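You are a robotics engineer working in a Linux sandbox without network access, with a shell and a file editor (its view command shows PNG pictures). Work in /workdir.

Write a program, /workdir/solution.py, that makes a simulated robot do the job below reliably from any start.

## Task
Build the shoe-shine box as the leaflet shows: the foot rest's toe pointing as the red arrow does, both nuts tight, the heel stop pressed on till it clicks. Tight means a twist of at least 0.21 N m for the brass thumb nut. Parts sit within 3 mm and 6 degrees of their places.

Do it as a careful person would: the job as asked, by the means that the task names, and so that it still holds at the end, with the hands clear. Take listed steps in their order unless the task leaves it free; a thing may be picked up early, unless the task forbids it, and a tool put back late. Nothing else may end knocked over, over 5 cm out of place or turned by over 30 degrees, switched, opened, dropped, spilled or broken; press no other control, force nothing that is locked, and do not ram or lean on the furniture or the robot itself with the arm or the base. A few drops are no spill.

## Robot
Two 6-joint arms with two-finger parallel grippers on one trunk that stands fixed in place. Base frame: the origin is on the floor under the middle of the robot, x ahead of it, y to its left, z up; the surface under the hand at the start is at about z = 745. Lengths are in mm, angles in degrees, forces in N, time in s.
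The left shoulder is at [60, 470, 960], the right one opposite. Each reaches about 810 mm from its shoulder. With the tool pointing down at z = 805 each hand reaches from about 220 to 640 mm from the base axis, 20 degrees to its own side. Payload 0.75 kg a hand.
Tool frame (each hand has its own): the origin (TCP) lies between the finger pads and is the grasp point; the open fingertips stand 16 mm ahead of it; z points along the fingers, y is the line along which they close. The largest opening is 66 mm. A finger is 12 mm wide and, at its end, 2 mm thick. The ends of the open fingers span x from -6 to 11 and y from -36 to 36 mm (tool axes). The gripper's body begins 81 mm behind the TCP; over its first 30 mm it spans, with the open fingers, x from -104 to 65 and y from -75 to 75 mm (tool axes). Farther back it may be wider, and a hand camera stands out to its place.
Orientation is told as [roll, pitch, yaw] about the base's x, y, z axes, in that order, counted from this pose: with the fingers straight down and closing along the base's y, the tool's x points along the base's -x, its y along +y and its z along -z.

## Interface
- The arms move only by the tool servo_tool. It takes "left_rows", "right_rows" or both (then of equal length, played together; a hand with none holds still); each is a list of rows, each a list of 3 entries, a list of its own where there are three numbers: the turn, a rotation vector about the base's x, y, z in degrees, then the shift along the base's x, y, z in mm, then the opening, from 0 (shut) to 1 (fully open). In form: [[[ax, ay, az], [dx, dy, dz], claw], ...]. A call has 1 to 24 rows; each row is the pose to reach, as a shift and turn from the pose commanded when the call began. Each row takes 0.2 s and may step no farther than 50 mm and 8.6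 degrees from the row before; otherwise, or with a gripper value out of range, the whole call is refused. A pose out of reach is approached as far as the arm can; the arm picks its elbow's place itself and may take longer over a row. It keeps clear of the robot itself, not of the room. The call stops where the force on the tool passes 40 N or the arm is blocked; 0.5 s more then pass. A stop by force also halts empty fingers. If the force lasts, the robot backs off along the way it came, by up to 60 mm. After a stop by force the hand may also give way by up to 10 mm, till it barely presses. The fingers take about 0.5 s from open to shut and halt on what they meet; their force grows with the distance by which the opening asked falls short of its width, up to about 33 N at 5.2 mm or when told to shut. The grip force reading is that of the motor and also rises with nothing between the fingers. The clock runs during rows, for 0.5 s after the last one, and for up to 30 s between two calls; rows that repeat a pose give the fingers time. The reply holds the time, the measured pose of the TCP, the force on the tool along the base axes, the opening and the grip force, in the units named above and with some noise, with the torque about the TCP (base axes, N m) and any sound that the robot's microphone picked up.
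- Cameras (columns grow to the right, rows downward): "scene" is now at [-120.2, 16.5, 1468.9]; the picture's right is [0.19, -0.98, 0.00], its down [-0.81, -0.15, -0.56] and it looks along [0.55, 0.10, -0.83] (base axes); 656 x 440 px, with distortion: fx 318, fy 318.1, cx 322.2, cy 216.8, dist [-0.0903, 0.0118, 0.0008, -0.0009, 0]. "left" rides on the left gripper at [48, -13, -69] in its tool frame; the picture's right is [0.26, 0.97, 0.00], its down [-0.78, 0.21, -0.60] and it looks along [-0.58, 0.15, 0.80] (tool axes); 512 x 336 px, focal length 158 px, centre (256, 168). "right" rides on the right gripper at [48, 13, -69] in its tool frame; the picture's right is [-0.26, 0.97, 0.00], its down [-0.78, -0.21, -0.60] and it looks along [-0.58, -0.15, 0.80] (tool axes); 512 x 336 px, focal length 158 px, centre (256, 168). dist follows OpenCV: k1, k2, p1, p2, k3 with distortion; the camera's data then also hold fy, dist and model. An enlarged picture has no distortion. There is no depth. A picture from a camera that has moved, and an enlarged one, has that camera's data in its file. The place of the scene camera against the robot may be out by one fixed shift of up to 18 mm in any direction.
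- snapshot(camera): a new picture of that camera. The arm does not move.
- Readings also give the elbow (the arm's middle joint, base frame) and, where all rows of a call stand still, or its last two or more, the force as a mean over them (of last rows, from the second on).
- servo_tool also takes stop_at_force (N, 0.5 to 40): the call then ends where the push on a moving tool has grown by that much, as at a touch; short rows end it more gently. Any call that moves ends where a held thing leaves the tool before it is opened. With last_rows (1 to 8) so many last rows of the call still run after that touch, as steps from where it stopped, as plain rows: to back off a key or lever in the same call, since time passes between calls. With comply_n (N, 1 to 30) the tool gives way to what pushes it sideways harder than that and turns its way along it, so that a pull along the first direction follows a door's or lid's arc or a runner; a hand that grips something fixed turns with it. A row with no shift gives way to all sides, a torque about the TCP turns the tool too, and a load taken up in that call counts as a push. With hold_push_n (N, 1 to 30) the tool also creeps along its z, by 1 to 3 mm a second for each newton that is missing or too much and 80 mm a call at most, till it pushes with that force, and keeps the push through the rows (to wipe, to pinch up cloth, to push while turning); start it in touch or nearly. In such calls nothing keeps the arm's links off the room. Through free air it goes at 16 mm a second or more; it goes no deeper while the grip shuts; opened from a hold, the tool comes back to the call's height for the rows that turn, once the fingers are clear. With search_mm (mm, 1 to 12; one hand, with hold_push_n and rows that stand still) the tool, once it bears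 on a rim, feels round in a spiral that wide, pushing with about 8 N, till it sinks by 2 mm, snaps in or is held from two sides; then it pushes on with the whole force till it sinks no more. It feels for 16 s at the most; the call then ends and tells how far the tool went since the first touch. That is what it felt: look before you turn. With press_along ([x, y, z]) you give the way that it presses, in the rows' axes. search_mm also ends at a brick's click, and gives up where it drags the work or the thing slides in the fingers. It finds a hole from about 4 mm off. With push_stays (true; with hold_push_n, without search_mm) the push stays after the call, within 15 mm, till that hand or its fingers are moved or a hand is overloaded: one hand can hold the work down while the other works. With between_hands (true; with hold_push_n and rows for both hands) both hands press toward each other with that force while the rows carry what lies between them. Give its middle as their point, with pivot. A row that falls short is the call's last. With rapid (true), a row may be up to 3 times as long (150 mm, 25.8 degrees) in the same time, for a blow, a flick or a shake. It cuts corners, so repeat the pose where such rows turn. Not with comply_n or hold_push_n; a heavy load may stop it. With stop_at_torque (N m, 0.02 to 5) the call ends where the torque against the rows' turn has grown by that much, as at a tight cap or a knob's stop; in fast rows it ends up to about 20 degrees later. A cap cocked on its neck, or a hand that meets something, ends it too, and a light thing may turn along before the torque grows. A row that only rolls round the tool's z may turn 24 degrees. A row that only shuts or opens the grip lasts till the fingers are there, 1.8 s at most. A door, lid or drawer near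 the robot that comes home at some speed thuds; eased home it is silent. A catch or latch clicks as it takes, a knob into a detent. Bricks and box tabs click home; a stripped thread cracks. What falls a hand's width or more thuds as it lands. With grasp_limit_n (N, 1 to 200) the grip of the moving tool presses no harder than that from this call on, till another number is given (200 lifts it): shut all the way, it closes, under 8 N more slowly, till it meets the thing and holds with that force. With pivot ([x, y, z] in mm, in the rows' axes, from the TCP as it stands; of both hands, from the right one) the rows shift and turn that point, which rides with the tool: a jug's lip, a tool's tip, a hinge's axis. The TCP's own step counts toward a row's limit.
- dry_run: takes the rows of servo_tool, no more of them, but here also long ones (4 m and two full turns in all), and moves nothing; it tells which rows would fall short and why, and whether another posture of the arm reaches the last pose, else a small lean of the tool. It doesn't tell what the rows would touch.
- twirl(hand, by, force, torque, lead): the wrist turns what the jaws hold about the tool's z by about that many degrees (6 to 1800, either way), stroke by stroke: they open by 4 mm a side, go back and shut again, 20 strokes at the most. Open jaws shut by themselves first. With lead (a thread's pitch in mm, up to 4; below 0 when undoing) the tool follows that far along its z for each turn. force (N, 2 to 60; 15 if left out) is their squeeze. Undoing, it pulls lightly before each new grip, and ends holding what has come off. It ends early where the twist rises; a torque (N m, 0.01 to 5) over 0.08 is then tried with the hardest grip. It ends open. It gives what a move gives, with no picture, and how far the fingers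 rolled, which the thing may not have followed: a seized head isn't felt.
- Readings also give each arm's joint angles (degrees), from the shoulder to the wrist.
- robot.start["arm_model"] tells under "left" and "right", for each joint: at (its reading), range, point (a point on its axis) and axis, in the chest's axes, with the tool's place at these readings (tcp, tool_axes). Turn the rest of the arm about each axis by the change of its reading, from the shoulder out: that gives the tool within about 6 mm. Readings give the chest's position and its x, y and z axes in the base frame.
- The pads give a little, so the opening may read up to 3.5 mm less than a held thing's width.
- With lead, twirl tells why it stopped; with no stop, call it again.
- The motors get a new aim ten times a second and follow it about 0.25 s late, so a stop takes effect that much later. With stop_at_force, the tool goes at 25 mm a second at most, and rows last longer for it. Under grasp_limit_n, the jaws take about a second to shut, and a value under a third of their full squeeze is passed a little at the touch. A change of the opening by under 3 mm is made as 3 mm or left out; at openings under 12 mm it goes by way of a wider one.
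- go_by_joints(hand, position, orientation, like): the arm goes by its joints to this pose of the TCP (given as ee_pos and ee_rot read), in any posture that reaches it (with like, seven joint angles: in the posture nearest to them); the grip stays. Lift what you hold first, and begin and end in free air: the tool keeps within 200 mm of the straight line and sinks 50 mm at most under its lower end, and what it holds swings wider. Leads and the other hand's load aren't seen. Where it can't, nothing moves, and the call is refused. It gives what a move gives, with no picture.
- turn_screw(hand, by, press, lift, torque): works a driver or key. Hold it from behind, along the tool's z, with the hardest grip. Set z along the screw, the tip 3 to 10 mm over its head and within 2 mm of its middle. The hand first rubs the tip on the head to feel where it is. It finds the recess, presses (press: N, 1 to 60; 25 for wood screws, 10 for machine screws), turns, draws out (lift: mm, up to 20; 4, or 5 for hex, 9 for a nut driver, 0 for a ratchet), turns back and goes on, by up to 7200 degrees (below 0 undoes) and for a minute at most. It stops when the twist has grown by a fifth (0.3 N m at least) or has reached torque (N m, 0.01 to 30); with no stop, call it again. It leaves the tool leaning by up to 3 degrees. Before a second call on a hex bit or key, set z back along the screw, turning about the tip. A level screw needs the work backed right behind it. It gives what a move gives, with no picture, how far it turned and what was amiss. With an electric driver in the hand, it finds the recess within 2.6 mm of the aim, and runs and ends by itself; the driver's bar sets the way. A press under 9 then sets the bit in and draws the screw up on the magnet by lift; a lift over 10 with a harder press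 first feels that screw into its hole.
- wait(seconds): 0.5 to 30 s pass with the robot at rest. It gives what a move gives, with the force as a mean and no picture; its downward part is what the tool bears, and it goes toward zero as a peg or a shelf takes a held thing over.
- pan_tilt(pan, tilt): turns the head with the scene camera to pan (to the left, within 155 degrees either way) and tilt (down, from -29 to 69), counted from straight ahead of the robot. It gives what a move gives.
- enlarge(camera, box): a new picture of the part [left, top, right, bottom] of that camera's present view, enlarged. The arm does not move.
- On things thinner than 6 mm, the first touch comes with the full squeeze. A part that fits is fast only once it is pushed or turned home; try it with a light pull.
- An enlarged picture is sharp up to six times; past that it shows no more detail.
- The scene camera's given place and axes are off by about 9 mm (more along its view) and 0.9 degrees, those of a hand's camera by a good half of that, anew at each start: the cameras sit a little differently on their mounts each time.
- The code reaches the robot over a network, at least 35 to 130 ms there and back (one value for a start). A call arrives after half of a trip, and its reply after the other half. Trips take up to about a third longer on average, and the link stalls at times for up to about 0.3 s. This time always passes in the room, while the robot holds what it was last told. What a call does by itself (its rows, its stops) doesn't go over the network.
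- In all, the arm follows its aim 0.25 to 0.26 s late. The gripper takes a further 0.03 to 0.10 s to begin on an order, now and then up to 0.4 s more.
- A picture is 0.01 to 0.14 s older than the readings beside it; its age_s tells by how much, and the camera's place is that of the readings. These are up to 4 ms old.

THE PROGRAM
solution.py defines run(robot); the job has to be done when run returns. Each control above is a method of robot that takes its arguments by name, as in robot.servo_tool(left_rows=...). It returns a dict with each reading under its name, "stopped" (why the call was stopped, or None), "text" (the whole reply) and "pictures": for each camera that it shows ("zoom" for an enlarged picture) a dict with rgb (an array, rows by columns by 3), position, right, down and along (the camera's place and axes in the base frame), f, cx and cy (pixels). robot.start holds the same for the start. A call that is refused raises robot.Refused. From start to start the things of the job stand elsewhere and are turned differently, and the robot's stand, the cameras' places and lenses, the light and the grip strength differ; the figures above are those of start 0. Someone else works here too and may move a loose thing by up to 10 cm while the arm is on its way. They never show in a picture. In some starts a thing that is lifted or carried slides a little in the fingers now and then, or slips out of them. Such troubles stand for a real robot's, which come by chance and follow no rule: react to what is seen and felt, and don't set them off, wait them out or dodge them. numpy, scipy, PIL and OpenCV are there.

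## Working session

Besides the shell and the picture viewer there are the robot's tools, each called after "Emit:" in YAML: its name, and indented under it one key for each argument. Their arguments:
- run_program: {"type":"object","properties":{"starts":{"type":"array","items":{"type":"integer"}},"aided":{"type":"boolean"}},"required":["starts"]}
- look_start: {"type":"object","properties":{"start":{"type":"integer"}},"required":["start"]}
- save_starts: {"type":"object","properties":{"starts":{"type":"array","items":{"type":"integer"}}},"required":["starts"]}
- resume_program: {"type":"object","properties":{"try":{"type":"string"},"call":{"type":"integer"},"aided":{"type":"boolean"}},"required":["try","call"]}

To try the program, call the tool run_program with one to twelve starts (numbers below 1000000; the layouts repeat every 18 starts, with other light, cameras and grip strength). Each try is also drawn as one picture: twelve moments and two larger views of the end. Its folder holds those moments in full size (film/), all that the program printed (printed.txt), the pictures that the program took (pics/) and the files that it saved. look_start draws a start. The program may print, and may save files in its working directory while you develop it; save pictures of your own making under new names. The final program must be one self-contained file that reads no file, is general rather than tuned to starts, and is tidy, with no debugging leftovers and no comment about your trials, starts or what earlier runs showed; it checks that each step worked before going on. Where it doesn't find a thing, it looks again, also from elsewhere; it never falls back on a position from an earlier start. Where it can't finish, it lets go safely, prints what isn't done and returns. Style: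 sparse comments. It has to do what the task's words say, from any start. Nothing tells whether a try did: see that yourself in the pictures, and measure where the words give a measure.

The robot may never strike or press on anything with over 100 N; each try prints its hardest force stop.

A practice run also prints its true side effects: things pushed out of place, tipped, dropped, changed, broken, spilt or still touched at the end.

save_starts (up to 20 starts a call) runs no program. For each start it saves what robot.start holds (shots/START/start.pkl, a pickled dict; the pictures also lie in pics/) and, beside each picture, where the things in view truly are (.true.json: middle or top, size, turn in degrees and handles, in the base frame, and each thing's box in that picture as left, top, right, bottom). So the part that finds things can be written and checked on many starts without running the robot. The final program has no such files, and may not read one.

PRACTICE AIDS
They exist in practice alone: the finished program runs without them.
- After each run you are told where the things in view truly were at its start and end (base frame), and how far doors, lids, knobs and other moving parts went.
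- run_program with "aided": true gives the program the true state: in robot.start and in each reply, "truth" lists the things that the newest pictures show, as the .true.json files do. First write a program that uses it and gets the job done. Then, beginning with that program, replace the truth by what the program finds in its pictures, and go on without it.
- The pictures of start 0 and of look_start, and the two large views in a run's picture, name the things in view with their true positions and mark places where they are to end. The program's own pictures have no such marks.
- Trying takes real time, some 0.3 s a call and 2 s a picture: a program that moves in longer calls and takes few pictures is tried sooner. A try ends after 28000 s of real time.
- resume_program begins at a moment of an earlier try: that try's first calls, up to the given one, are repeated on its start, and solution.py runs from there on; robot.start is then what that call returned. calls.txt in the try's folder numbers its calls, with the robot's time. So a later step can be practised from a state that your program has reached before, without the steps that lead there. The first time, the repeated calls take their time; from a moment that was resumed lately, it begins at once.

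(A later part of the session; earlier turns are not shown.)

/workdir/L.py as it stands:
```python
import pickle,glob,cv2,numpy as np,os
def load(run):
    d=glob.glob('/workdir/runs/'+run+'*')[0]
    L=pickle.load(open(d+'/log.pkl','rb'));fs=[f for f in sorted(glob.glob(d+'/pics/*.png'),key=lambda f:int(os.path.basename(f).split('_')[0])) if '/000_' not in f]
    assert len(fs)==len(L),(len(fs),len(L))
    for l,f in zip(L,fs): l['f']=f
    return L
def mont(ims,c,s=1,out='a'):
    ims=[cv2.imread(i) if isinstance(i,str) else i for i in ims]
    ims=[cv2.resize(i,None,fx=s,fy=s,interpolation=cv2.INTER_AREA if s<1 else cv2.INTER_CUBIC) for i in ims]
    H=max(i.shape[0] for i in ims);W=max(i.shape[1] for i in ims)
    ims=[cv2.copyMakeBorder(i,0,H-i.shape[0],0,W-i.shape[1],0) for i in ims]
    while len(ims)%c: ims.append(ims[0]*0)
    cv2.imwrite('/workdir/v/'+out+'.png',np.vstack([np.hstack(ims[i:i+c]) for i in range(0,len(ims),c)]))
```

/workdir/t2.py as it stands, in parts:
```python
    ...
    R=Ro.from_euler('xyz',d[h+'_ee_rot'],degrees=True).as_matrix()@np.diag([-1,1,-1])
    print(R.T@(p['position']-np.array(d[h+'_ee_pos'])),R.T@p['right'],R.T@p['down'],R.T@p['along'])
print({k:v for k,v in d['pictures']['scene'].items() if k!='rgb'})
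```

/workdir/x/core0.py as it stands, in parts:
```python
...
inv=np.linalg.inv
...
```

View /workdir/v/a.png

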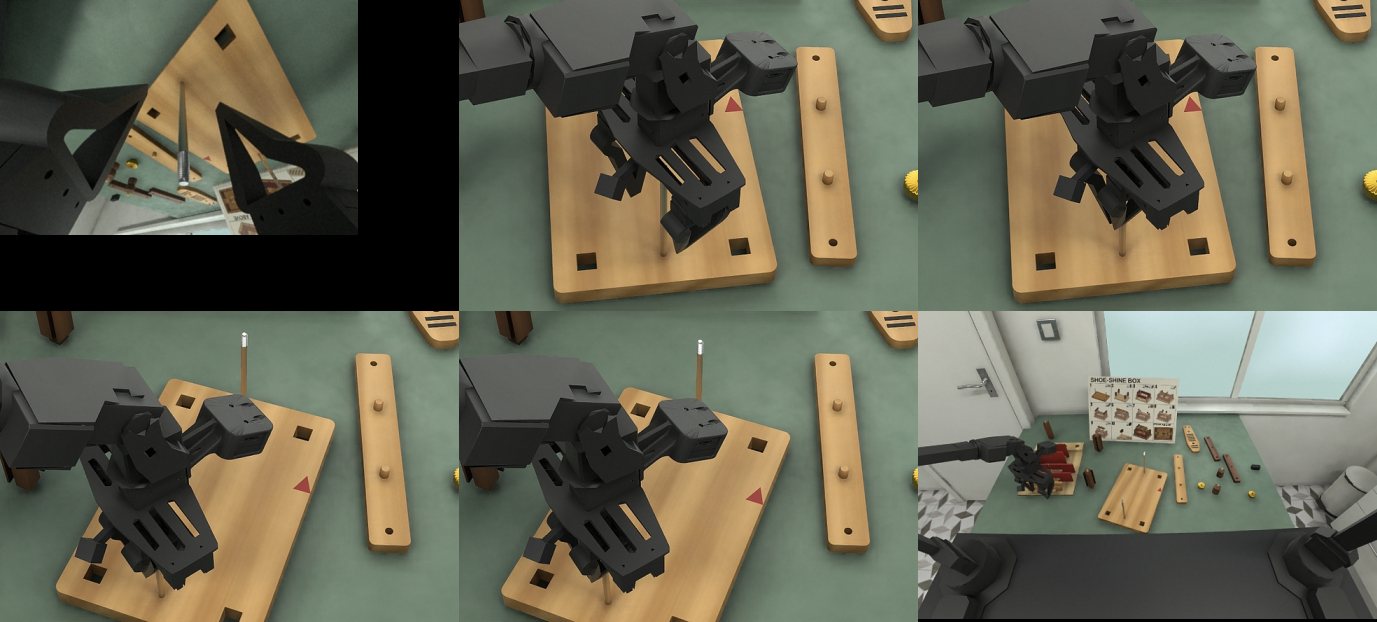

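```bash
cd /workdir; head -36 runs/005_start0/printed.txt | cut -c1-200
```

```text
 t 25.7 pos [338.3  -1.8 835. ] err [-2.12  1.79  5.   -0.49  0.64  0.3 ] dq [ 0.17 -1.11  1.1  -0.8  -0.09  0.17] F [0.2, -0.9, 1.5] w 65.9
shut t 27.7 pos [337.7  -1.9 832.9] err [-2.72  1.69  2.9  -0.49  0.64  0.1 ] dq [ 0.17 -1.01  1.3  -0.8  -0.39  0.37] F [0.3, 0.0, 5.7] w 5.5
32.8
drag t 29.4 pos [328.3  14.4 832.6] err [ 5.88 -0.01  2.6  -1.43 -0.13  0.19] dq [ 0.76 -0.42  0.37 -0.7  -1.14  0.86] F [7.4, -9.5, 4.5] w 5.5
drag t 31.0 pos [313.8  32.9 831.6] err [ 9.38  0.49  1.6  -1.2  -0.12  0.4 ] dq [ 1.11 -0.07 -0.13 -0.6  -0.8   1.11] F [6.9, -7.8, 3.0] w 4.0
drag t 32.5 pos [296.8  52.5 831.4] err [10.38  2.09  1.4  -1.03 -0.02  0.4 ] dq [ 1.35 -0.07 -0.15 -0.6  -0.59  1.25] F [6.3, -7.1, 0.9] w 3.8
drag t 34.1 pos [279.6  69.5 831.4] err [11.18  1.09  1.4  -1.03 -0.02  0.6 ] dq [ 1.47  0.02 -0.36 -0.6  -0.56  1.27] F [7.1, -6.4, 2.3] w 3.4
lift t 35.2 pos [274.9  73.7 831.5] err [ 6.48  5.29 -6.5   0.18  0.68  0.4 ] dq [ 1.27  0.73  0.31 -0.6  -0.34  1.17] F [4.5, -5.5, -4.6] w 3.4
lift t 36.2 pos [272.5  76.3 833.4] err [  4.08   7.89 -12.6    1.01   1.05   0.3 ] dq [ 1.17  1.21  0.72 -0.6  -0.43  1.17] F [4.7, -4.5, -6.5] w 3.4
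lift t 37.2 pos [270.9  78.9 839. ] err [  2.48  10.49 -15.     1.53   1.35   0.31] dq [ 1.07  1.26  1.08 -0.6  -0.34  1.17] F [3.0, -1.8, -6.6] w 3.4
[1, 0, 0] 45.7 [-1.6  -0.6   2.   -0.54  0.66  0.2 ] [ 0.35 -0.24 -0.18 -1.    0.72  0.75] [2.0, -1.8, -0.8]
[1, 0, 0] 46.5 [-2.7  -0.3   1.9  -0.54  0.66  0.2 ] [ 0.25 -0.39 -0.01 -1.    0.81  0.65] [0.6, -0.7, -0.5]
[1, 0, 0] 47.3 [-3.7  -0.3   1.9  -0.54  0.66  0.2 ] [ 0.15 -0.55  0.16 -1.    0.79  0.55] [-0.7, -0.9, -1.2]
[1, 0, 0] 48.0 [-4.4   0.1   2.   -0.54  0.66  0.3 ] [ 0.15 -0.7   0.33 -1.    0.77  0.45] [-2.2, 0.7, -1.3]
[1, 0, 0] 48.8 [-4.6   1.    2.4  -0.54  0.66  0.3 ] [ 0.24 -0.85  0.4  -1.    0.75  0.54] [-2.2, 0.7, -0.3]
[1, 0, 0] 49.6 [-4.7   0.5   3.4  -0.59  0.57  0.3 ] [ 0.14 -1.01  0.38 -1.    0.83  0.44] [-2.3, 0.8, -0.5]
[-1, 0, 0] 50.4 [-3.5   0.4   3.5  -0.64  0.48  0.3 ] [ 0.34 -0.85  0.2  -1.    0.85  0.54] [-1.9, 0.7, -0.5]
[-1, 0, 0] 51.2 [-2.4   0.4   3.5  -0.64  0.48  0.3 ] [ 0.45 -0.7   0.03 -1.    0.87  0.65] [-1.3, 0.7, -1.0]
[-1, 0, 0] 52.0 [-1.4   0.4   3.6  -0.64  0.48  0.3 ] [ 0.55 -0.55 -0.14 -1.    0.89  0.75] [1.7, -1.6, -0.5]
[-1, 0, 0] 52.8 [-0.5   0.4   3.5  -0.64  0.48  0.3 ] [ 0.65 -0.39 -0.31 -1.    0.91  0.85] [1.4, -0.5, 0.2]
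[-1, 0, 0] 53.6 [ 0.4   0.5   3.5  -0.64  0.48  0.3 ] [ 0.75 -0.24 -0.48 -1.    0.92  0.95] [2.6, -0.7, -1.5]
[-1, 0, 0] 54.4 [ 0.4   1.1   3.3  -0.59  0.57  0.3 ] [ 0.86 -0.29 -0.45 -1.    0.94  1.06] [3.2, -1.5, -0.2]
[0, 1, 0] 55.2 [ 0.    0.3   3.1  -0.59  0.57  0.3 ] [ 0.58 -0.2  -0.45 -1.    0.95  0.88] [2.9, -1.8, -0.4]
[0, 1, 0] 56.0 [-0.1  -0.6   3.   -0.54  0.66  0.3 ] [ 0.4  -0.11 -0.55 -1.    0.96  0.7 ] [2.9, -1.1, -0.6]
[0, 1, 0] 56.8 [ 0.1  -1.4   3.8  -0.64  0.48  0.3 ] [ 0.32 -0.22 -0.55 -1.    0.97  0.62] [1.8, -2.5, -0.4]
[0, 1, 0] 57.5 [-0.6  -1.4   3.2  -0.59  0.57  0.2 ] [ 0.24 -0.23 -0.44 -1.    0.98  0.54] [2.7, -0.9, 0.5]
[0, 1, 0] 58.3 [-0.3  -0.8   3.3  -0.54  0.66  0.2 ] [ 0.36 -0.25 -0.54 -0.9   0.99  0.76] [3.1, -2.1, -1.0]
[0, 1, 0] 59.1 [-0.9  -1.2   3.3  -0.54  0.66  0.2 ] [ 0.28 -0.16 -0.44 -0.9   0.99  0.68] [3.1, -2.6, -0.4]
[0, -1, 0] 59.9 [-1.    0.    3.1  -0.54  0.66  0.2 ] [ 0.46 -0.35 -0.34 -0.9   0.99  0.86] [2.8, -1.9, 0.3]
[0, -1, 0] 60.7 [-1.    1.    3.1  -0.54  0.66  0.2 ] [ 0.64 -0.43 -0.24 -1.    0.98  1.04] [2.1, -1.1, -0.9]
[0, -1, 0] 61.5 [-1.2   2.    3.1  -0.54  0.66  0.2 ] [ 0.82 -0.52 -0.15 -1.    0.97  1.22] [0.3, -0.7, -0.7]
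[0, -1, 0] 62.3 [-1.5   2.2   3.2  -0.54  0.66  0.1 ] [ 0.9  -0.61 -0.05 -1.    0.96  1.3 ] [0.4, 0.5, -0.9]
[0, -1, 0] 63.1 [-1.9   2.5   3.2  -0.54  0.66  0.2 ] [ 0.88 -0.7   0.05 -1.    0.95  1.28] [-0.1, 1.1, -0.4]
[0, -1, 0] 63.9 [-2.3   2.6   3.   -0.54  0.66  0.2 ] [ 0.86 -0.79  0.15 -1.    0.94  1.26] [0.0, 0.6, -0.5]
[0, 0, -2] 64.7 [-1.3   1.9   4.9  -0.69  0.4   0.2 ] [ 0.76 -0.92 -0.05 -1.    1.07  1.16] [-1.5, 1.0, 1.5]
[0, 0, -2] 65.5 [-0.7   1.7   6.1  -0.74  0.31  0.2 ] [ 0.76 -1.06 -0.24 -1.    1.2   1.16] [-0.8, 1.0, -0.2]
```

```bash
cd /workdir; mkdir -p src; cat > src/a_geom.py <<'E'
"""Builds the shoe-shine box. Lengths are in mm, angles in radians."""
import itertools

import cv2
import numpy as np
from numpy.linalg import inv, norm
from scipy.spatial import ConvexHull
from scipy.spatial.transform import Rotation

cv2.setNumThreads(1)
DEG = np.pi / 180
TABLE_Z = 745.0
UP = np.array([0.0, 0.0, 1.0])
DOWN = np.diag([-1.0, 1.0, -1.0])


# ---------------------------------------------------------------- geometry

def rot_x(a):
    c, s = np.cos(a), np.sin(a)
    return np.array([[1, 0, 0], [0, c, -s], [0, s, c]])


def rot_y(a):
    c, s = np.cos(a), np.sin(a)
    return np.array([[c, 0, s], [0, 1, 0], [-s, 0, c]])


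def rot_z(a):
    c, s = np.cos(a), np.sin(a)
    return np.array([[c, -s, 0], [s, c, 0], [0, 0, 1]])


def pose(p=(0, 0, 0), R=None):
    M = np.eye(4)
    M[:3, 3] = p
    if R is not None:
        M[:3, :3] = R
    return M


def flat(x, y, z=0.0, yaw=0.0):
    return pose((x, y, z), rot_z(yaw))


def raised(M, dz):
    return pose((0, 0, dz)) @ M


def apply(M, points):
    return np.asarray(points) @ M[:3, :3].T + M[:3, 3]


def rotvec(R):
    return Rotation.from_matrix(R).as_rotvec()


def rotmat(v):
    return cv2.Rodrigues(np.array(v, float))[0]


def twist(v):
    return pose(v[:3], rotmat(v[3:]))


def untwist(M):
    return np.r_[M[:3, 3], rotvec(M[:3, :3])]


def blend(A, B, s):
    return pose(A[:3, 3] + s * (B[:3, 3] - A[:3, 3]), rotmat(s * rotvec(B[:3, :3] @ A[:3, :3].T)) @ A[:3, :3])


def yaw_of(M):
    return np.arctan2(M[1, 0] - M[0, 1], M[0, 0] + M[1, 1])


def wrap(a, period=2 * np.pi):
    return (a + period / 2) % period - period / 2


def unit(v):
    return v / (norm(v, axis=-1, keepdims=True) + 1e-12)


def spread(shift, turn):
    """Six standard deviations from mm and degrees."""
    return np.r_[np.broadcast_to(shift, 3), np.broadcast_to(turn, 3) * DEG]


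class Frame:
    def __init__(self, local, parent=None, model=None):
        self.local, self.parent, self.model = local, parent, model

    @property
    def world(self):
        return self.local if self.parent is None else self.parent.world @ self.local

    def chain(self):
        return [self] + (self.parent.chain() if self.parent else [])

    def attach(self, parent):
        world = self.world
        self.parent, self.local = parent, world if parent is None else inv(parent.world) @ world


class Model:
    """A union of convex solids, each given as (corner points, material)."""

    def __init__(self, *solids, step=1.0):
        planes, owner, edges, self.faces = [], [], [], []
        for k, (points, _) in enumerate(solids):
            hull = ConvexHull(points)
            _, first, face = np.unique(hull.equations.round(4) + 0.0, axis=0, return_index=True, return_inverse=True)
            face = face.ravel()
            for i, j in zip(*np.nonzero(face[:, None] < face[hull.neighbors])):
                a, b = points[np.delete(hull.simplices[i], j)]
                n = int(np.ceil(norm(b - a) / step))
                sides = hull.equations[[i, hull.neighbors[i, j]], :3].ravel()
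                edges.append(np.c_[a + np.outer(np.arange(n) + 0.5, (b - a) / n), np.tile(np.r_[(b - a) / n, sides], (n, 1))])
            planes.append(hull.equations[first])
            owner += [k] * len(first)
        self.planes, self.owner = np.vstack(planes), np.array(owner)
        self.first = np.searchsorted(self.owner, np.arange(len(solids)))
        self.material = np.array([m for _, m in solids])
        self.points, self.steps, self.side_a, self.side_b = np.split(np.vstack(edges), 4, axis=1)
        self.smooth = (self.side_a * self.side_b).sum(1) > np.cos(24 * DEG)
        self.corners = np.vstack([p for p, _ in solids])
        self.low, self.high = self.corners.min(0), self.corners.max(0)
        self.centre = (self.low + self.high) / 2
        self.radius = norm(self.corners - self.centre, axis=1).max()

    def cast(self, origin, rays):
        """Distance along each ray to the first hit, and the plane that is hit."""
        slope = rays @ self.planes[:, :3].T
        slope[slope == 0] = 1e-12
        t = -(self.planes[:, :3] @ origin + self.planes[:, 3]) / slope
        inward = np.where(slope < 0, t, -np.inf)
        enter = np.maximum.reduceat(inward, self.first, axis=1)
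        leave = np.minimum.reduceat(np.where(slope > 0, t, np.inf), self.first, axis=1)
        enter[(enter > leave) | (enter < 0)] = np.inf
        solid = enter.argmin(1)
        return enter.min(1), np.where(self.owner == solid[:, None], inward, -np.inf).argmax(1)

    def distance(self, points):
        """A lower bound on the distance of each point; negative inside."""
        d = points @ self.planes[:, :3].T + self.planes[:, 3]
        return np.maximum.reduceat(d, self.first, axis=-1).min(-1)


def slab(outline, z0, z1, material):
    return np.array([(x, y, z) for x, y in outline for z in (z0, z1)], float), material


def box(x, y, z, material):
    """Each of x, y, z is a (low, high) pair or a width about zero."""
    spans = [(-s / 2, s / 2) if np.isscalar(s) else s for s in (x, y, z)]
    return np.array(list(itertools.product(*spans)), float), material


def lathe(x, y, profile, material, sides=24):
    a = np.arange(sides) * 2 * np.pi / sides
    return np.vstack([np.c_[x + r * np.cos(a), y + r * np.sin(a), np.full(sides, z)] for r, z in profile]), material


def disc(x, y, diameter, z, material):
    return lathe(x, y, [(diameter / 2, z - 0.1), (diameter / 2, z + 0.02)], material)


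def rounded(length, width, radius):
    a = np.linspace(0, np.pi / 2, 6)
    return [(sx * (length / 2 - radius + radius * np.cos(t)), sy * (width / 2 - radius + radius * np.sin(t)))
            for sx in (-1, 1) for sy in (-1, 1) for t in a]
E
cat > x/rect.py <<'E'
import sys;sys.path.insert(0,'/workdir')
exec(open('/workdir/src/a_geom.py').read())
from L import *
def camof(l):
    p=l['pic'];R=np.c_[p['right'],p['down'],p['along']];u,_,v=np.linalg.svd(R);return pose(p['position'],u@v)
def rect(img,C,p,M,x,y,s=4,grid=10):
    X,Y=np.meshgrid(np.arange(x[0],x[1],1/s),np.arange(y[1],y[0],-1/s))
    P=apply(inv(C)@M,np.stack([X,Y,X*0],-1))
    o=cv2.remap(img,(p['cx']+p['f']*P[...,0]/P[...,2]).astype('f'),(p['cy']+p['f']*P[...,1]/P[...,2]).astype('f'),cv2.INTER_CUBIC)
    o=(255*(o/255.)**.7).astype('u1')
    for g in range(-300,300,grid):
        if x[0]<=g<x[1]: u=int(round((g-x[0])*s));o[::3,u]=(255,255,0);cv2.putText(o,str(g),(u+1,10),0,.33,(255,255,255))
        if y[0]<g<=y[1]: v=int(round((y[1]-g)*s));o[v,::3]=(255,255,0);cv2.putText(o,str(g),(1,v-1),0,.33,(255,255,255))
    return o
E
python3 - <<'E'
exec(open('x/rect.py').read())
L=load('003_start0')
l=L[2];print(l['pic'])
o=rect(cv2.imread(l['f']),camof(l),l['pic'],flat(450,6,761,5*DEG),(-170,190),(-210,120),3,20)
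cv2.imwrite('v/a.png',o)
E
```

```text
{'position': array([-107.5,   -0. , 1482.1]), 'right': array([-1.e-04, -1.e+00,  0.e+00]), 'down': array([-7.424e-01,  1.000e-04, -6.700e-01]), 'along': array([ 6.700e-01, -1.000e-04, -7.424e-01]), 'f': 923.3, 'cx': 304.0, 'cy': 257.2, 'age_s': 0.03}
```

View /workdir/v/a.png

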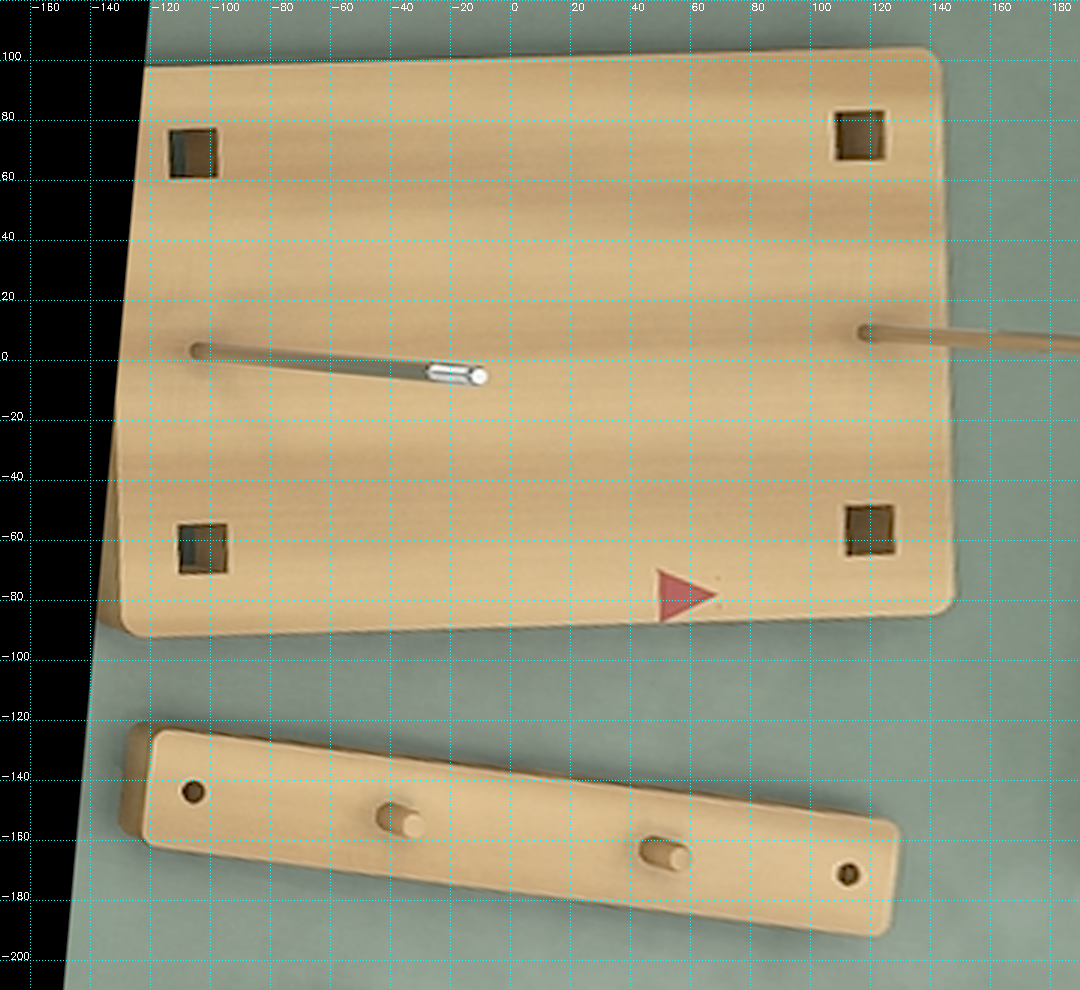

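```bash
cd /workdir; cat > src/c_vision.py <<'E'


# ---------------------------------------------------------------- fitting models to pictures

class View:
    """An undistorted picture, the frame of its camera and what may hide things in it."""

    def __init__(self, picture, frame, blockers=()):
        self.frame, self.blockers = frame, list(blockers)
        self.f, self.centre = picture["f"], np.array([picture["cx"], picture["cy"]]) - 0.5
        self.rgb = cv2.GaussianBlur(picture["rgb"].astype(np.float32), (0, 0), 0.8)
        self.size = np.array(self.rgb.shape[1::-1])
        self.cloth = None

    def project(self, p):
        return self.centre + self.f * p[..., :2] / np.maximum(p[..., 2:], 1.0)

    def pixels(self, points):
        return self.project(apply(inv(self.frame.world), points))

    def holds(self, uv, margin=0):
        return ((uv >= margin) & (uv <= self.size - 1 - margin)).all(-1)

    def rays(self, uv):
        return unit(np.c_[(uv - self.centre) / self.f, np.ones(len(uv))]) @ self.frame.world[:3, :3].T

    def colours(self, uv, image=None):
        uv = uv.astype(np.float32)
        return cv2.remap(self.rgb if image is None else image, uv[..., 0], uv[..., 1], cv2.INTER_LINEAR,
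                         borderMode=cv2.BORDER_REPLICATE)

    def trace(self, uv, things):
        """Distance, material and surface normal of what each pixel shows."""
        eye, rays = self.frame.world[:3, 3], self.rays(uv)
        depth = (eye[2] - TABLE_Z + 2) / np.maximum(-rays[:, 2], 1e-3)
        material, normal = np.full(len(uv), CLOTH), np.tile(UP, (len(uv), 1))
        for thing in itertools.chain(things, self.blockers):
            M, model = thing.world, thing.model
            to_centre = apply(M, model.centre) - eye
            near = np.nonzero(to_centre @ to_centre - np.maximum(rays @ to_centre, 0) ** 2 < model.radius ** 2)[0]
            if len(near):
                t, plane = model.cast((eye - M[:3, 3]) @ M[:3, :3], rays[near] @ M[:3, :3])
                hit = t < depth[near]
                near, plane = near[hit], plane[hit]
                depth[near], material[near] = t[hit], model.material[model.owner[plane]]
                normal[near] = model.planes[plane, :3] @ M[:3, :3].T
        return depth, material, normal


def tone(rgb):
    """Two hue coordinates and the brightness, all logarithmic."""
    c = np.log(rgb + 6.0)
    return np.stack([c[..., 0] - c[..., 1], c[..., 2] - c[..., 1], c.mean(-1)], -1)


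def likeness(view, rgb, material):
    """From 0 to 1: how well the colours suit the materials, judged against the table's cloth."""
    if view.cloth is None:
        return np.ones(rgb.shape[:-1])
    d = tone(rgb) - view.cloth - TONE_MEAN[material]
    return np.exp(-0.5 * (np.einsum("...i,...ij->...j", d, TONE_WHITEN[material]) ** 2).sum(-1))


class Edges:
    """Points on a thing's visible edges and how much each place along their normals looks like that edge."""

    def __init__(self, view, thing, things, reach, most=350):
        self.view, self.thing, self.reach, self.count = view, thing, reach, 0
        model, M = thing.model, inv(view.frame.world) @ thing.world
        to_eye = inv(M)[:3, 3] - model.points
        front_a, front_b = (to_eye * model.side_a).sum(1) > 0, (to_eye * model.side_b).sum(1) > 0
        i = np.nonzero(np.where(model.smooth, front_a != front_b, front_a | front_b))[0]
        p = apply(M, model.points[i])
        uv = view.project(p)
        step = view.project(p + model.steps[i] @ M[:3, :3].T) - uv
        length = norm(step, axis=1) * (view.holds(uv, 5) & (p[:, 2] > 20))
        keep = np.diff(np.cumsum(length) // max(3.0, length.sum() / (3 * most)), prepend=0) > 0
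        if not keep.any():
            return
        i, p, uv, along = i[keep], p[keep], uv[keep], unit(step[keep])
        across = along[:, ::-1] * [1, -1]
        things = [thing] + [t for t in things if t is not thing]
        depth, material, normal = view.trace(np.vstack([uv, uv - 2.5 * across, uv + 2.5 * across]), things)
        material, normal = material.reshape(3, -1)[1:], normal.reshape(3, -1, 3)[1:]
        keep = (depth[:len(uv)] > norm(p, axis=1) - 0.4) & (material != ROBOT).all(0)
        keep &= (material[0] != material[1]) | ((normal[0] * normal[1]).sum(1) < 0.8)
        keep = np.nonzero(keep)[0]
        keep = keep[::len(keep) // most + 1]
        self.count = len(keep)
        if self.count:
            self.index, self.p, self.uv, self.across = i[keep], p[keep], uv[keep], across[keep]
            self.material, self.normal = material[:, keep], normal[:, keep]
            self.search(along[keep])

    def search(self, along):
        view, offsets = self.view, np.arange(-self.reach - 3, self.reach + 4)
        grid = self.uv[:, None] + offsets[:, None] * self.across[:, None]
        rgb = sum(view.colours(grid + s * along[:, None]) for s in (-2, 0, 2)) / 3
        slope = norm(rgb[:, 2:] - rgb[:, :-2], axis=2)
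        lo, mid, hi = slope[:, 1:-3], slope[:, 2:-2], slope[:, 3:-1]
        before, after = rgb[:, :-6], rgb[:, 6:]
        contrast = norm(after - before, axis=2) / (0.06 * np.minimum(before, after).mean(2) + 7)
        score = ((mid >= lo) & (mid > hi) & view.holds(grid[:, 3:-3], 2)) * contrast ** 3 / (1 + contrast ** 3)
        score *= np.minimum(mid / (0.25 * norm(after - before, axis=2) + 1e-6), 1) ** 2
        for side, rgb in enumerate((before, after)):
            material = self.material[side][:, None]
            floor = np.where(material == CLOTH, 0.3, 0.1)
            score *= floor + (1 - floor) * likeness(view, rgb, material) ** 0.25
        rise = self.normal[1, :, 2] - self.normal[0, :, 2]
        lit = (self.material[0] == self.material[1]) & (abs(rise) > 0.7)
        score[lit[:, None] & ((after - before).sum(2) * rise[:, None] < 0)] *= 0.2
        best, rows = np.argsort(-score, axis=1)[:, :4], np.arange(self.count)[:, None]
        self.weight = score[rows, best]
        self.offset = best - self.reach + np.clip(0.5 * (hi - lo) / np.maximum(2 * mid - lo - hi, 1e-6), -0.5, 0.5)[rows, best]

    def jacobian(self, frames):
        view, p = self.view, self.p
        camera = view.frame.world
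        pull = np.c_[self.across, -(self.across * p[:, :2]).sum(1) / p[:, 2]] * (view.f / p[:, 2:])
        columns = []
        for frame in frames:
            sign = (frame in self.thing.chain()) - (frame in view.frame.chain())
            M = inv(frame.world) @ camera
            force = sign * pull @ M[:3, :3].T
            columns += [force, np.cross(apply(M, p), force)]
        return np.hstack(columns)

    def support(self, within=1.3):
        """Number of points that have their edge where the model puts it."""
        return (self.weight * np.exp(-0.5 * (self.offset / within) ** 2)).max(1).sum() if self.count else 0.0

    def share(self, within=1.3):
        return self.support(within) / max(self.count, 12)


def settle(J, offset, weight, info, pull, x, widths):
    """Robust least squares, narrowing in on the edge candidates."""
    for width in widths:
        w = weight * np.exp(-0.5 * ((offset - (J @ x)[:, None]) / width) ** 2)
        total = w.sum(1)
        trust = total / (total + 0.1) / max(width, 2.0) ** 2
        H = (J.T * trust) @ J + info
        x = np.linalg.solve(H, J.T @ (trust * (w * offset).sum(1) / (total + 1e-9)) + pull)
    return x, H, np.log1p(w.max(1) / 0.1).sum()


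def fit(pairs, free, things=(), reach=None, rounds=(6, 4)):
    """Moves the free frames until the models lie on the pictures' edges.

    pairs: (view, thing); free: frame -> six standard deviations or a covariance, in its own axes.
    Returns the edges of each pair and the covariance of the frames.
    """
    frames = list(free)
    prior = [frame.local for frame in frames]
    cov = block_diag(*[np.diag(s ** 2) if s.ndim == 1 else s for s in free.values()]) + 1e-12 * np.eye(6 * len(frames))
    H = info = inv(cov)
    for k, span in enumerate(((reach,) if reach else ()) + rounds):
        edges = [e for e in (Edges(view, thing, things, span) for view, thing in pairs) if e.count]
        if not edges:
            break
        J = np.vstack([e.jacobian(frames) for e in edges])
        offset, weight = np.vstack([e.offset for e in edges]), np.vstack([e.weight for e in edges])
        away = np.concatenate([untwist(inv(M) @ frame.local) for M, frame in zip(prior, frames)])
        starts, widths = [np.zeros(len(info))], [2.5, 2, 1.5, 1.2, 1.2]
        if reach and k == 0:
            trials = np.random.default_rng(0).standard_normal((1500, len(info))) @ np.linalg.cholesky(cov).T
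            some = slice(None, None, len(J) // 250 + 1)
            width = max(reach / 9, 2.0)
            miss = (offset[some] - (trials @ J[some].T)[..., None]).astype(np.float32) / width
            votes = (weight[some].astype(np.float32) / (1 + miss * miss) ** 2).max(2).sum(1)
            starts += list(trials[np.argsort(-votes)[:7]])
            widths = [width * 1.3, width, width, width * 0.7, 2.5, 2, 2, 1.5]
        results = [settle(J, offset, weight, info, -info @ away, x, widths) for x in starts]
        x, H, _ = max(results, key=lambda r: r[2] - 3 * (r[0] + away) @ info @ (r[0] + away))
        for frame, v in zip(frames, x.reshape(-1, 6)):
            frame.local = frame.local @ twist(v)
    return [Edges(view, thing, things, 4) for view, thing in pairs], inv(H)
E
sed -i 's/^from scipy.spatial import ConvexHull/from scipy.linalg import block_diag\nfrom scipy.spatial import ConvexHull/' src/a_geom.py
cat > x/pm.py <<'E'
# parametric models for measuring
CLOTH,PINE,WALNUT,RED,BRASS,BLACK,STEEL,HOLE,BIRCH,ROBOT=range(10)
PM={}
def pm(**d):
    def w(f): PM[f.__name__]=(f,d);return f
    return w
@pm(h=16.,r=8.,sx=112.,sy=66.,s=16.6,rx=112.,rr=3.,top=143.,ax0=42.,ax1=62.,ay=-85.,aw=9.)
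def floor(h,r,sx,sy,s,rx,rr,top,ax0,ax1,ay,aw):
    return [slab(rounded(280,190,r),0,h,PINE)]+[box((a*sx-s/2,a*sx+s/2),(b*sy-s/2,b*sy+s/2),(h-.1,h+.02),HOLE) for a in(-1,1) for b in(-1,1)]+[lathe(a*rx,0,[(rr,h),(rr,top)],STEEL,16) for a in(-1,1)]+[slab([(ax0,ay-aw),(ax0,ay+aw),(ax1,ay)],h-.1,h+.02,RED)]
@pm(t=16.,th=12.,top=100.,g0=4.5,g1=11.7,gd=7.,pr=4.,pc=3.,pz=108.)
def post(t,th,top,g0,g1,gd,pr,pc,pz):
    z=(th,top)
    return [box(t,t,(0,th),WALNUT),box((-14,g0),(-14,g0),z,WALNUT),box((-gd,14),(-gd,14),z,WALNUT),box((g1,14),(-14,-gd),z,WALNUT),box((-14,-gd),(g1,14),z,WALNUT),lathe(0,0,[(pr,top),(pr,pz),(pc,110)],PINE)]
@pm(L=209.,h=55.,nw=7.,nd=14.)
def side(L,h,nw,nd): return [box(L,6,(0,h-nd),RED),box((-L/2,-nw/2),6,(h-nd,h),RED),box((nw/2,L/2),6,(h-nd,h),RED)]
@pm(L=117.,h=83.)
def end(L,h): return [box(L,6,(0,h),RED)]
@pm(L=163.,l=140.,h=55.,e=41.)
def divider(L,l,h,e): return [box(l,6,(0,e),PINE),box(L,6,(e,h),PINE)]
@pm(r=3.,y=66.,d=9.,c=7.,h=14.)
def rail(r,y,d,c,h): return [slab(rounded(28,160,r),0,h,WALNUT),disc(0,y,d,h,HOLE),disc(0,-y,d,h,HOLE),disc(0,0,c,h,HOLE)]
@pm(r=5.,h=14.,x=112.,d=7.,px=45.,pr=4.,pz=23.,pc=3.,top=25.)
def bridge(r,h,x,d,px,pr,pz,pc,top): return [slab(rounded(256,40,r),0,h,PINE),disc(x,0,d,h,HOLE),disc(-x,0,d,h,HOLE)]+[lathe(a*px,0,[(pr,h),(pr,pz),(pc,top)],PINE) for a in(-1,1)]
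@pm(r0=14.,z1=14.,r2=11.,z2=19.,r3=13.,z3=24.,h=34.,pr=4.5,pz=43.,pc=3.5,top=45.)
def pillar(r0,z1,r2,z2,r3,z3,h,pr,pz,pc,top): return [lathe(0,0,[(r0,0),(r0,z1),(r2,z2)],WALNUT),lathe(0,0,[(r2,z2),(r3,z3),(r3,h)],WALNUT),lathe(0,0,[(pr,h),(pr,pz),(pc,top)],PINE)]
@pm(rc=8.,zc=4.,r=14.5,h=16.,d=6.5)
def nut(rc,zc,r,h,d): return [lathe(0,0,[(rc,0),(rc,zc)],BRASS),lathe(0,0,[(r,zc),(r,h)],BRASS),disc(0,0,d,h,HOLE)]
@pm(a=16.,b=34.,h=20.,r=3.)
def heel(a,b,h,r): return [slab(rounded(a,b,r),0,h,BLACK)]
def mk(n,**k): f,d=PM[n];return Model(*f(**{**d,**k}))
E
cat > x/dv.py <<'E'
exec(open('/workdir/x/rect.py').read())
np.set_printoptions(precision=2,suppress=True,linewidth=170)
exec(open('/workdir/x/pm.py').read())
exec(open('/workdir/src/c_vision.py').read())
def viewof(l,frame=None):
    return View({**l['pic'],'rgb':cv2.imread(l['f'])[:,:,::-1]},frame or Frame(camof(l)))
def draw(v,es,s=1):
    o=cv2.resize((255*(np.clip(v.rgb[:,:,::-1],0,255)/255)**.75).astype('u1'),None,fx=s,fy=s,interpolation=cv2.INTER_CUBIC)
    for e in es:
        if e.view is v and e.count:
            g=(e.weight*np.exp(-.5*(e.offset/1.3)**2)).max(1)
            for u,k in zip(e.uv,g): cv2.circle(o,tuple(np.round(((u+.5)*s-.5)*16).astype(int)),8,(0,255,0) if k>.3 else (0,0,255),-1,cv2.LINE_8,4)
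    return o
E
cat > t3.py <<'E'
exec(open('x/dv.py').read())
import time
L=load('004')
fl=Frame(flat(450,6,745,5*DEG),model=mk('floor'))
ims=[]
for i,l in enumerate(L):
    if l['tag']!='floor': continue
    t=time.time()
    v=viewof(l);C=v.frame.local
    es,_=fit([(v,fl)],{v.frame:spread(8,2.5)},reach=45,rounds=(12,6,4))
    print(i,l['cam'],'%.2f'%es[0].share(),C[:3,3],v.frame.local[:3,3]-C[:3,3],rotvec(v.frame.local[:3,:3]@C[:3,:3].T)/DEG,'%.2f'%(time.time()-t))
    ims.append(draw(v,es))
mont(ims[::2],3,1)
E
python3 t3.py
```

```text
21 left 0.88 [ 479.5   97.9 1063.7] [-4.54  3.46 -0.17] [-0.47  0.48  1.9 ] 0.13
22 left 0.79 [ 359.    -4.6 1052.3] [ 2.62 -4.17  1.69] [ 0.13 -0.08  2.09] 0.09
23 left 0.92 [293.2 190.8 967.6] [-4.57 -1.98  0.46] [-1.12  0.69  1.87] 0.09
24 left 0.82 [339.2 213.5 980.5] [-7.89  0.19 -2.61] [-1.28  0.53  1.94] 0.09
25 left 0.87 [267.5 149.9 977.5] [-1.49 -3.51  3.95] [-0.71  0.8   2.11] 0.09
26 left 0.87 [272.9 215.1 924.9] [-4.28 -1.18 -0.17] [-1.32  0.95  1.66] 0.09
57 right 0.83 [ 357.9   13.4 1062.1] [-7.22  1.61  1.67] [-0.4  -1.77  0.82] 0.08
58 right 0.86 [ 476.9  -81.4 1051.7] [-2.35  2.78  4.29] [-0.61 -1.72  0.47] 0.09
59 right 0.93 [ 299.2 -182.3  967.9] [-7.11 -0.25  1.41] [-1.1  -1.99  1.6 ] 0.09
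60 right 0.83 [ 269.3 -138.6  977.5] [-8.28  2.25  6.26] [-1.78 -1.37  1.75] 0.09
61 right 0.86 [ 341.9 -202.2  980.5] [-6.31  0.07  2.02] [-0.95 -2.19  1.45] 0.08
62 right 0.90 [ 276.1 -206.9  924.8] [-8.48 -0.58 -0.89] [-1.05 -2.03  1.57] 0.10
```

View /workdir/v/a.png

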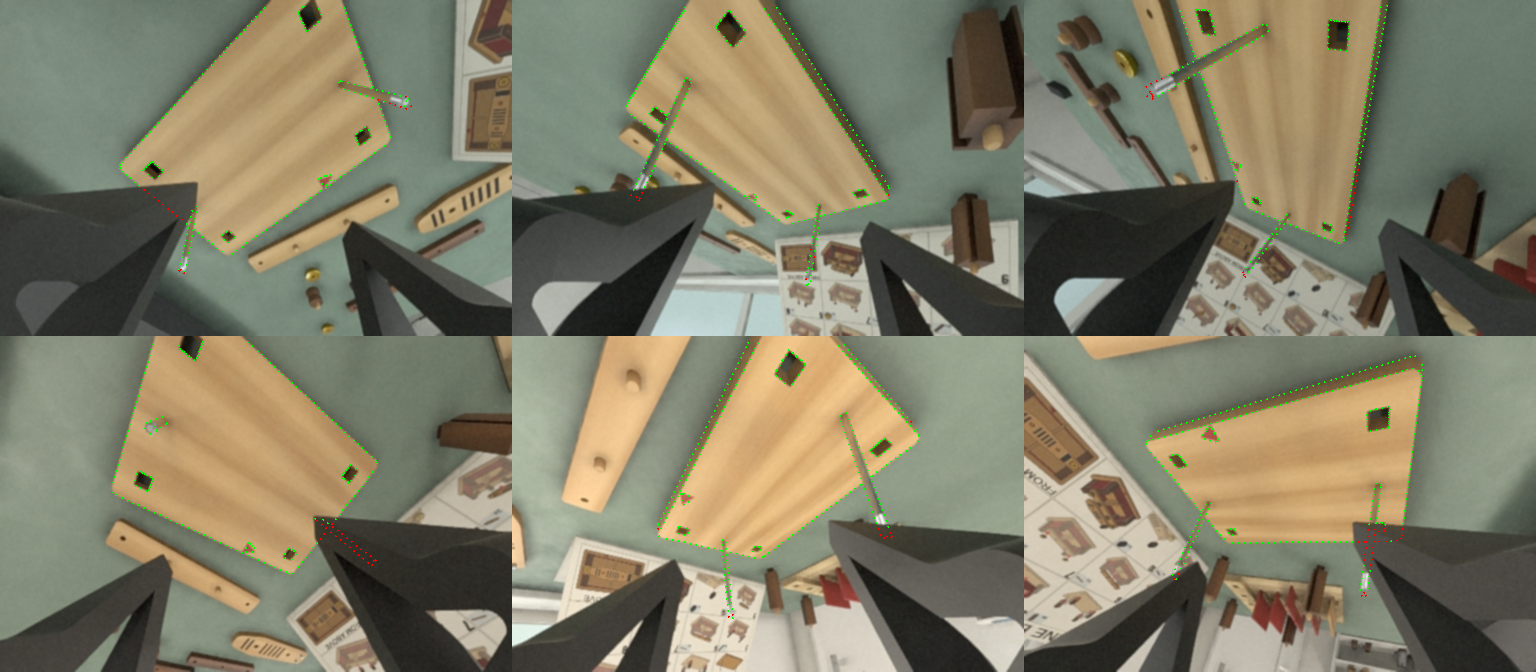

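```bash
cd /workdir; cat >> x/dv.py <<'E'
def owners(solids,step=1.0):
    out=[];base=0
    for points,_ in solids:
        hull=ConvexHull(points);_,first,face=np.unique(hull.equations.round(4)+0.0,axis=0,return_index=True,return_inverse=True);face=face.ravel()
        for i,j in zip(*np.nonzero(face[:,None]<face[hull.neighbors])):
            ia,ib=np.delete(hull.simplices[i],j);n=int(np.ceil(norm(points[ib]-points[ia])/step))
            out+= [(base+ia,base+ib,(k+.5)/n) for k in range(n)]
        base+=len(points)
    return np.array(out)
def tune(parts,views,free,fixed=(),sig=1.5,its=(8,6,5,4,4,4),others=()):
    # parts: list of (name, frame)
    names=sorted({n for n,_ in parts});keys=[(n,k) for n in names for k in PM[n][1] if (n,k) not in fixed and k not in fixed]
    frames=list(free);prior=[f.local for f in frames]
    for R in its:
        dP={}
        for n in names:
            f,d=PM[n];S=f(**d);m=Model(*S);ow=owners(S);ia,ib,fr=ow[:,0].astype(int),ow[:,1].astype(int),ow[:,2:]
            for nn,F in parts:
                if nn==n: F.model=m
            for k in d:
                c=(np.vstack([p for p,_ in f(**{**d,k:d[k]+.01})])-m.corners)/.01;dP[n,k]=c[ia]*(1-fr)+c[ib]*fr
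        things=[F for _,F in parts]+list(others);Js=[];es=[]
        for v in views:
            for n,F in parts:
                e=Edges(v,F,things,R,most=700)
                if not e.count or e.share(R/2)<.25: continue
                M=inv(v.frame.world)@F.world;p=e.p;pull=np.c_[e.across,-(e.across*p[:,:2]).sum(1)/p[:,2]]*(v.f/p[:,2:])@M[:3,:3]
                Js.append(np.c_[e.jacobian(frames),np.array([(pull*dP[nn,k][e.index]).sum(1) if nn==n else np.zeros(e.count) for nn,k in keys]).T]);es.append(e)
        J=np.vstack(Js);s=np.r_[np.concatenate(list(free.values()))+1e-6,np.full(len(keys),sig)];info=np.diag(1/s**2)
        away=np.r_[np.concatenate([untwist(inv(M)@f.local) for M,f in zip(prior,frames)]),np.zeros(len(keys))]
        x,H,_=settle(J,np.vstack([e.offset for e in es]),np.vstack([e.weight for e in es]),info,-info@away,np.zeros(len(s)),[R/2,R/2,R/3,R/4,R/4])
        for f,vv in zip(frames,x[:6*len(frames)].reshape(-1,6)): f.local=f.local@twist(vv)
        for (n,k),dx in zip(keys,x[6*len(frames):]): PM[n][1][k]+=dx
    sd=np.sqrt(np.diag(inv(H)))[6*len(frames):]
    for n in names: print(n,', '.join('%s=%.2f(%.2f)'%(k,PM[n][1][k],e) for (nn,k),e in zip(keys,sd) if nn==n))
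    return es
E
cat > t3.py <<'E'
exec(open('x/dv.py').read())
L=load('004')
fl=Frame(flat(450,6,745,5*DEG),model=mk('floor'));br=Frame(flat(463,-159,745,-3*DEG),model=mk('bridge'))
vs=[]
for i,l in enumerate(L):
    if l['tag']!='floor': continue
    v=viewof(l);fit([(v,fl)],{v.frame:spread(8,2.5)},reach=45,rounds=(12,6,4));vs.append(v)
fit([(v,br) for v in vs],{br:spread([2,2,0],[0,0,1])},reach=10)
tune([('floor',fl),('bridge',br)],vs,{**{v.frame:spread(8,2.5) for v in vs},br:spread([2,2,0],[0,0,1])},fixed=['top'])
ims=[]
po=Frame(flat(424,205,745,-22*DEG),model=mk('post'))
vs=[];best=[]
def pre(l):
    v=viewof(l);C=v.frame.local.copy()
    dp,dr={'left':([-4,0,0],[-.9,.6,1.9]),'right':([-6,1,1],[-.9,-1.9,1.2])}[l['cam']]
    v.frame.local=pose(C[:3,3]+dp,rotmat(np.array(dr)*DEG)@C[:3,:3]);return v
for k in range(4):
    po.local=flat(424,205,745,(-22+90*k)*DEG);v=pre(L[9]);es,_=fit([(v,po)],{v.frame:spread(4,1)},reach=45,rounds=(12,6,4));best.append(es[0].share())
print(best);po.local=flat(424,205,745,(-22+90*np.argmax(best))*DEG)
for l in L[9:15]:
    v=pre(l);es,_=fit([(v,po)],{v.frame:spread(4,1)},reach=45,rounds=(12,6,4));vs.append(v)
es=tune([('post',po)],vs,{v.frame:spread(4,1) for v in vs})
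ims=[draw(v,es,2)[100:600,300:750] for v in vs]
mont(ims,3,1)
E
python3 t3.py
```

```text
bridge r=6.94(0.58), h=11.76(0.19), x=111.97(0.34), d=6.72(0.44), px=44.93(0.26), pr=4.66(0.22), pz=24.40(1.50), pc=5.03(0.32)
floor h=18.40(0.15), r=8.56(0.48), sx=112.09(0.10), sy=66.12(0.10), s=16.21(0.12), rx=112.00(0.09), rr=2.81(0.05), ax0=40.72(0.32), ax1=59.70(0.98), ay=-86.44(0.26), aw=8.82(0.49)
[np.float64(0.7645395966761406), np.float64(0.6122773943257446), np.float64(0.6396520392885697), np.float64(0.5516747670252129)]
post t=15.64(0.47), th=11.72(0.81), top=98.31(0.22), g0=3.89(0.06), g1=11.18(0.08), gd=7.02(0.09), pr=4.05(0.07), pc=3.13(0.08), pz=107.26(0.54)
```

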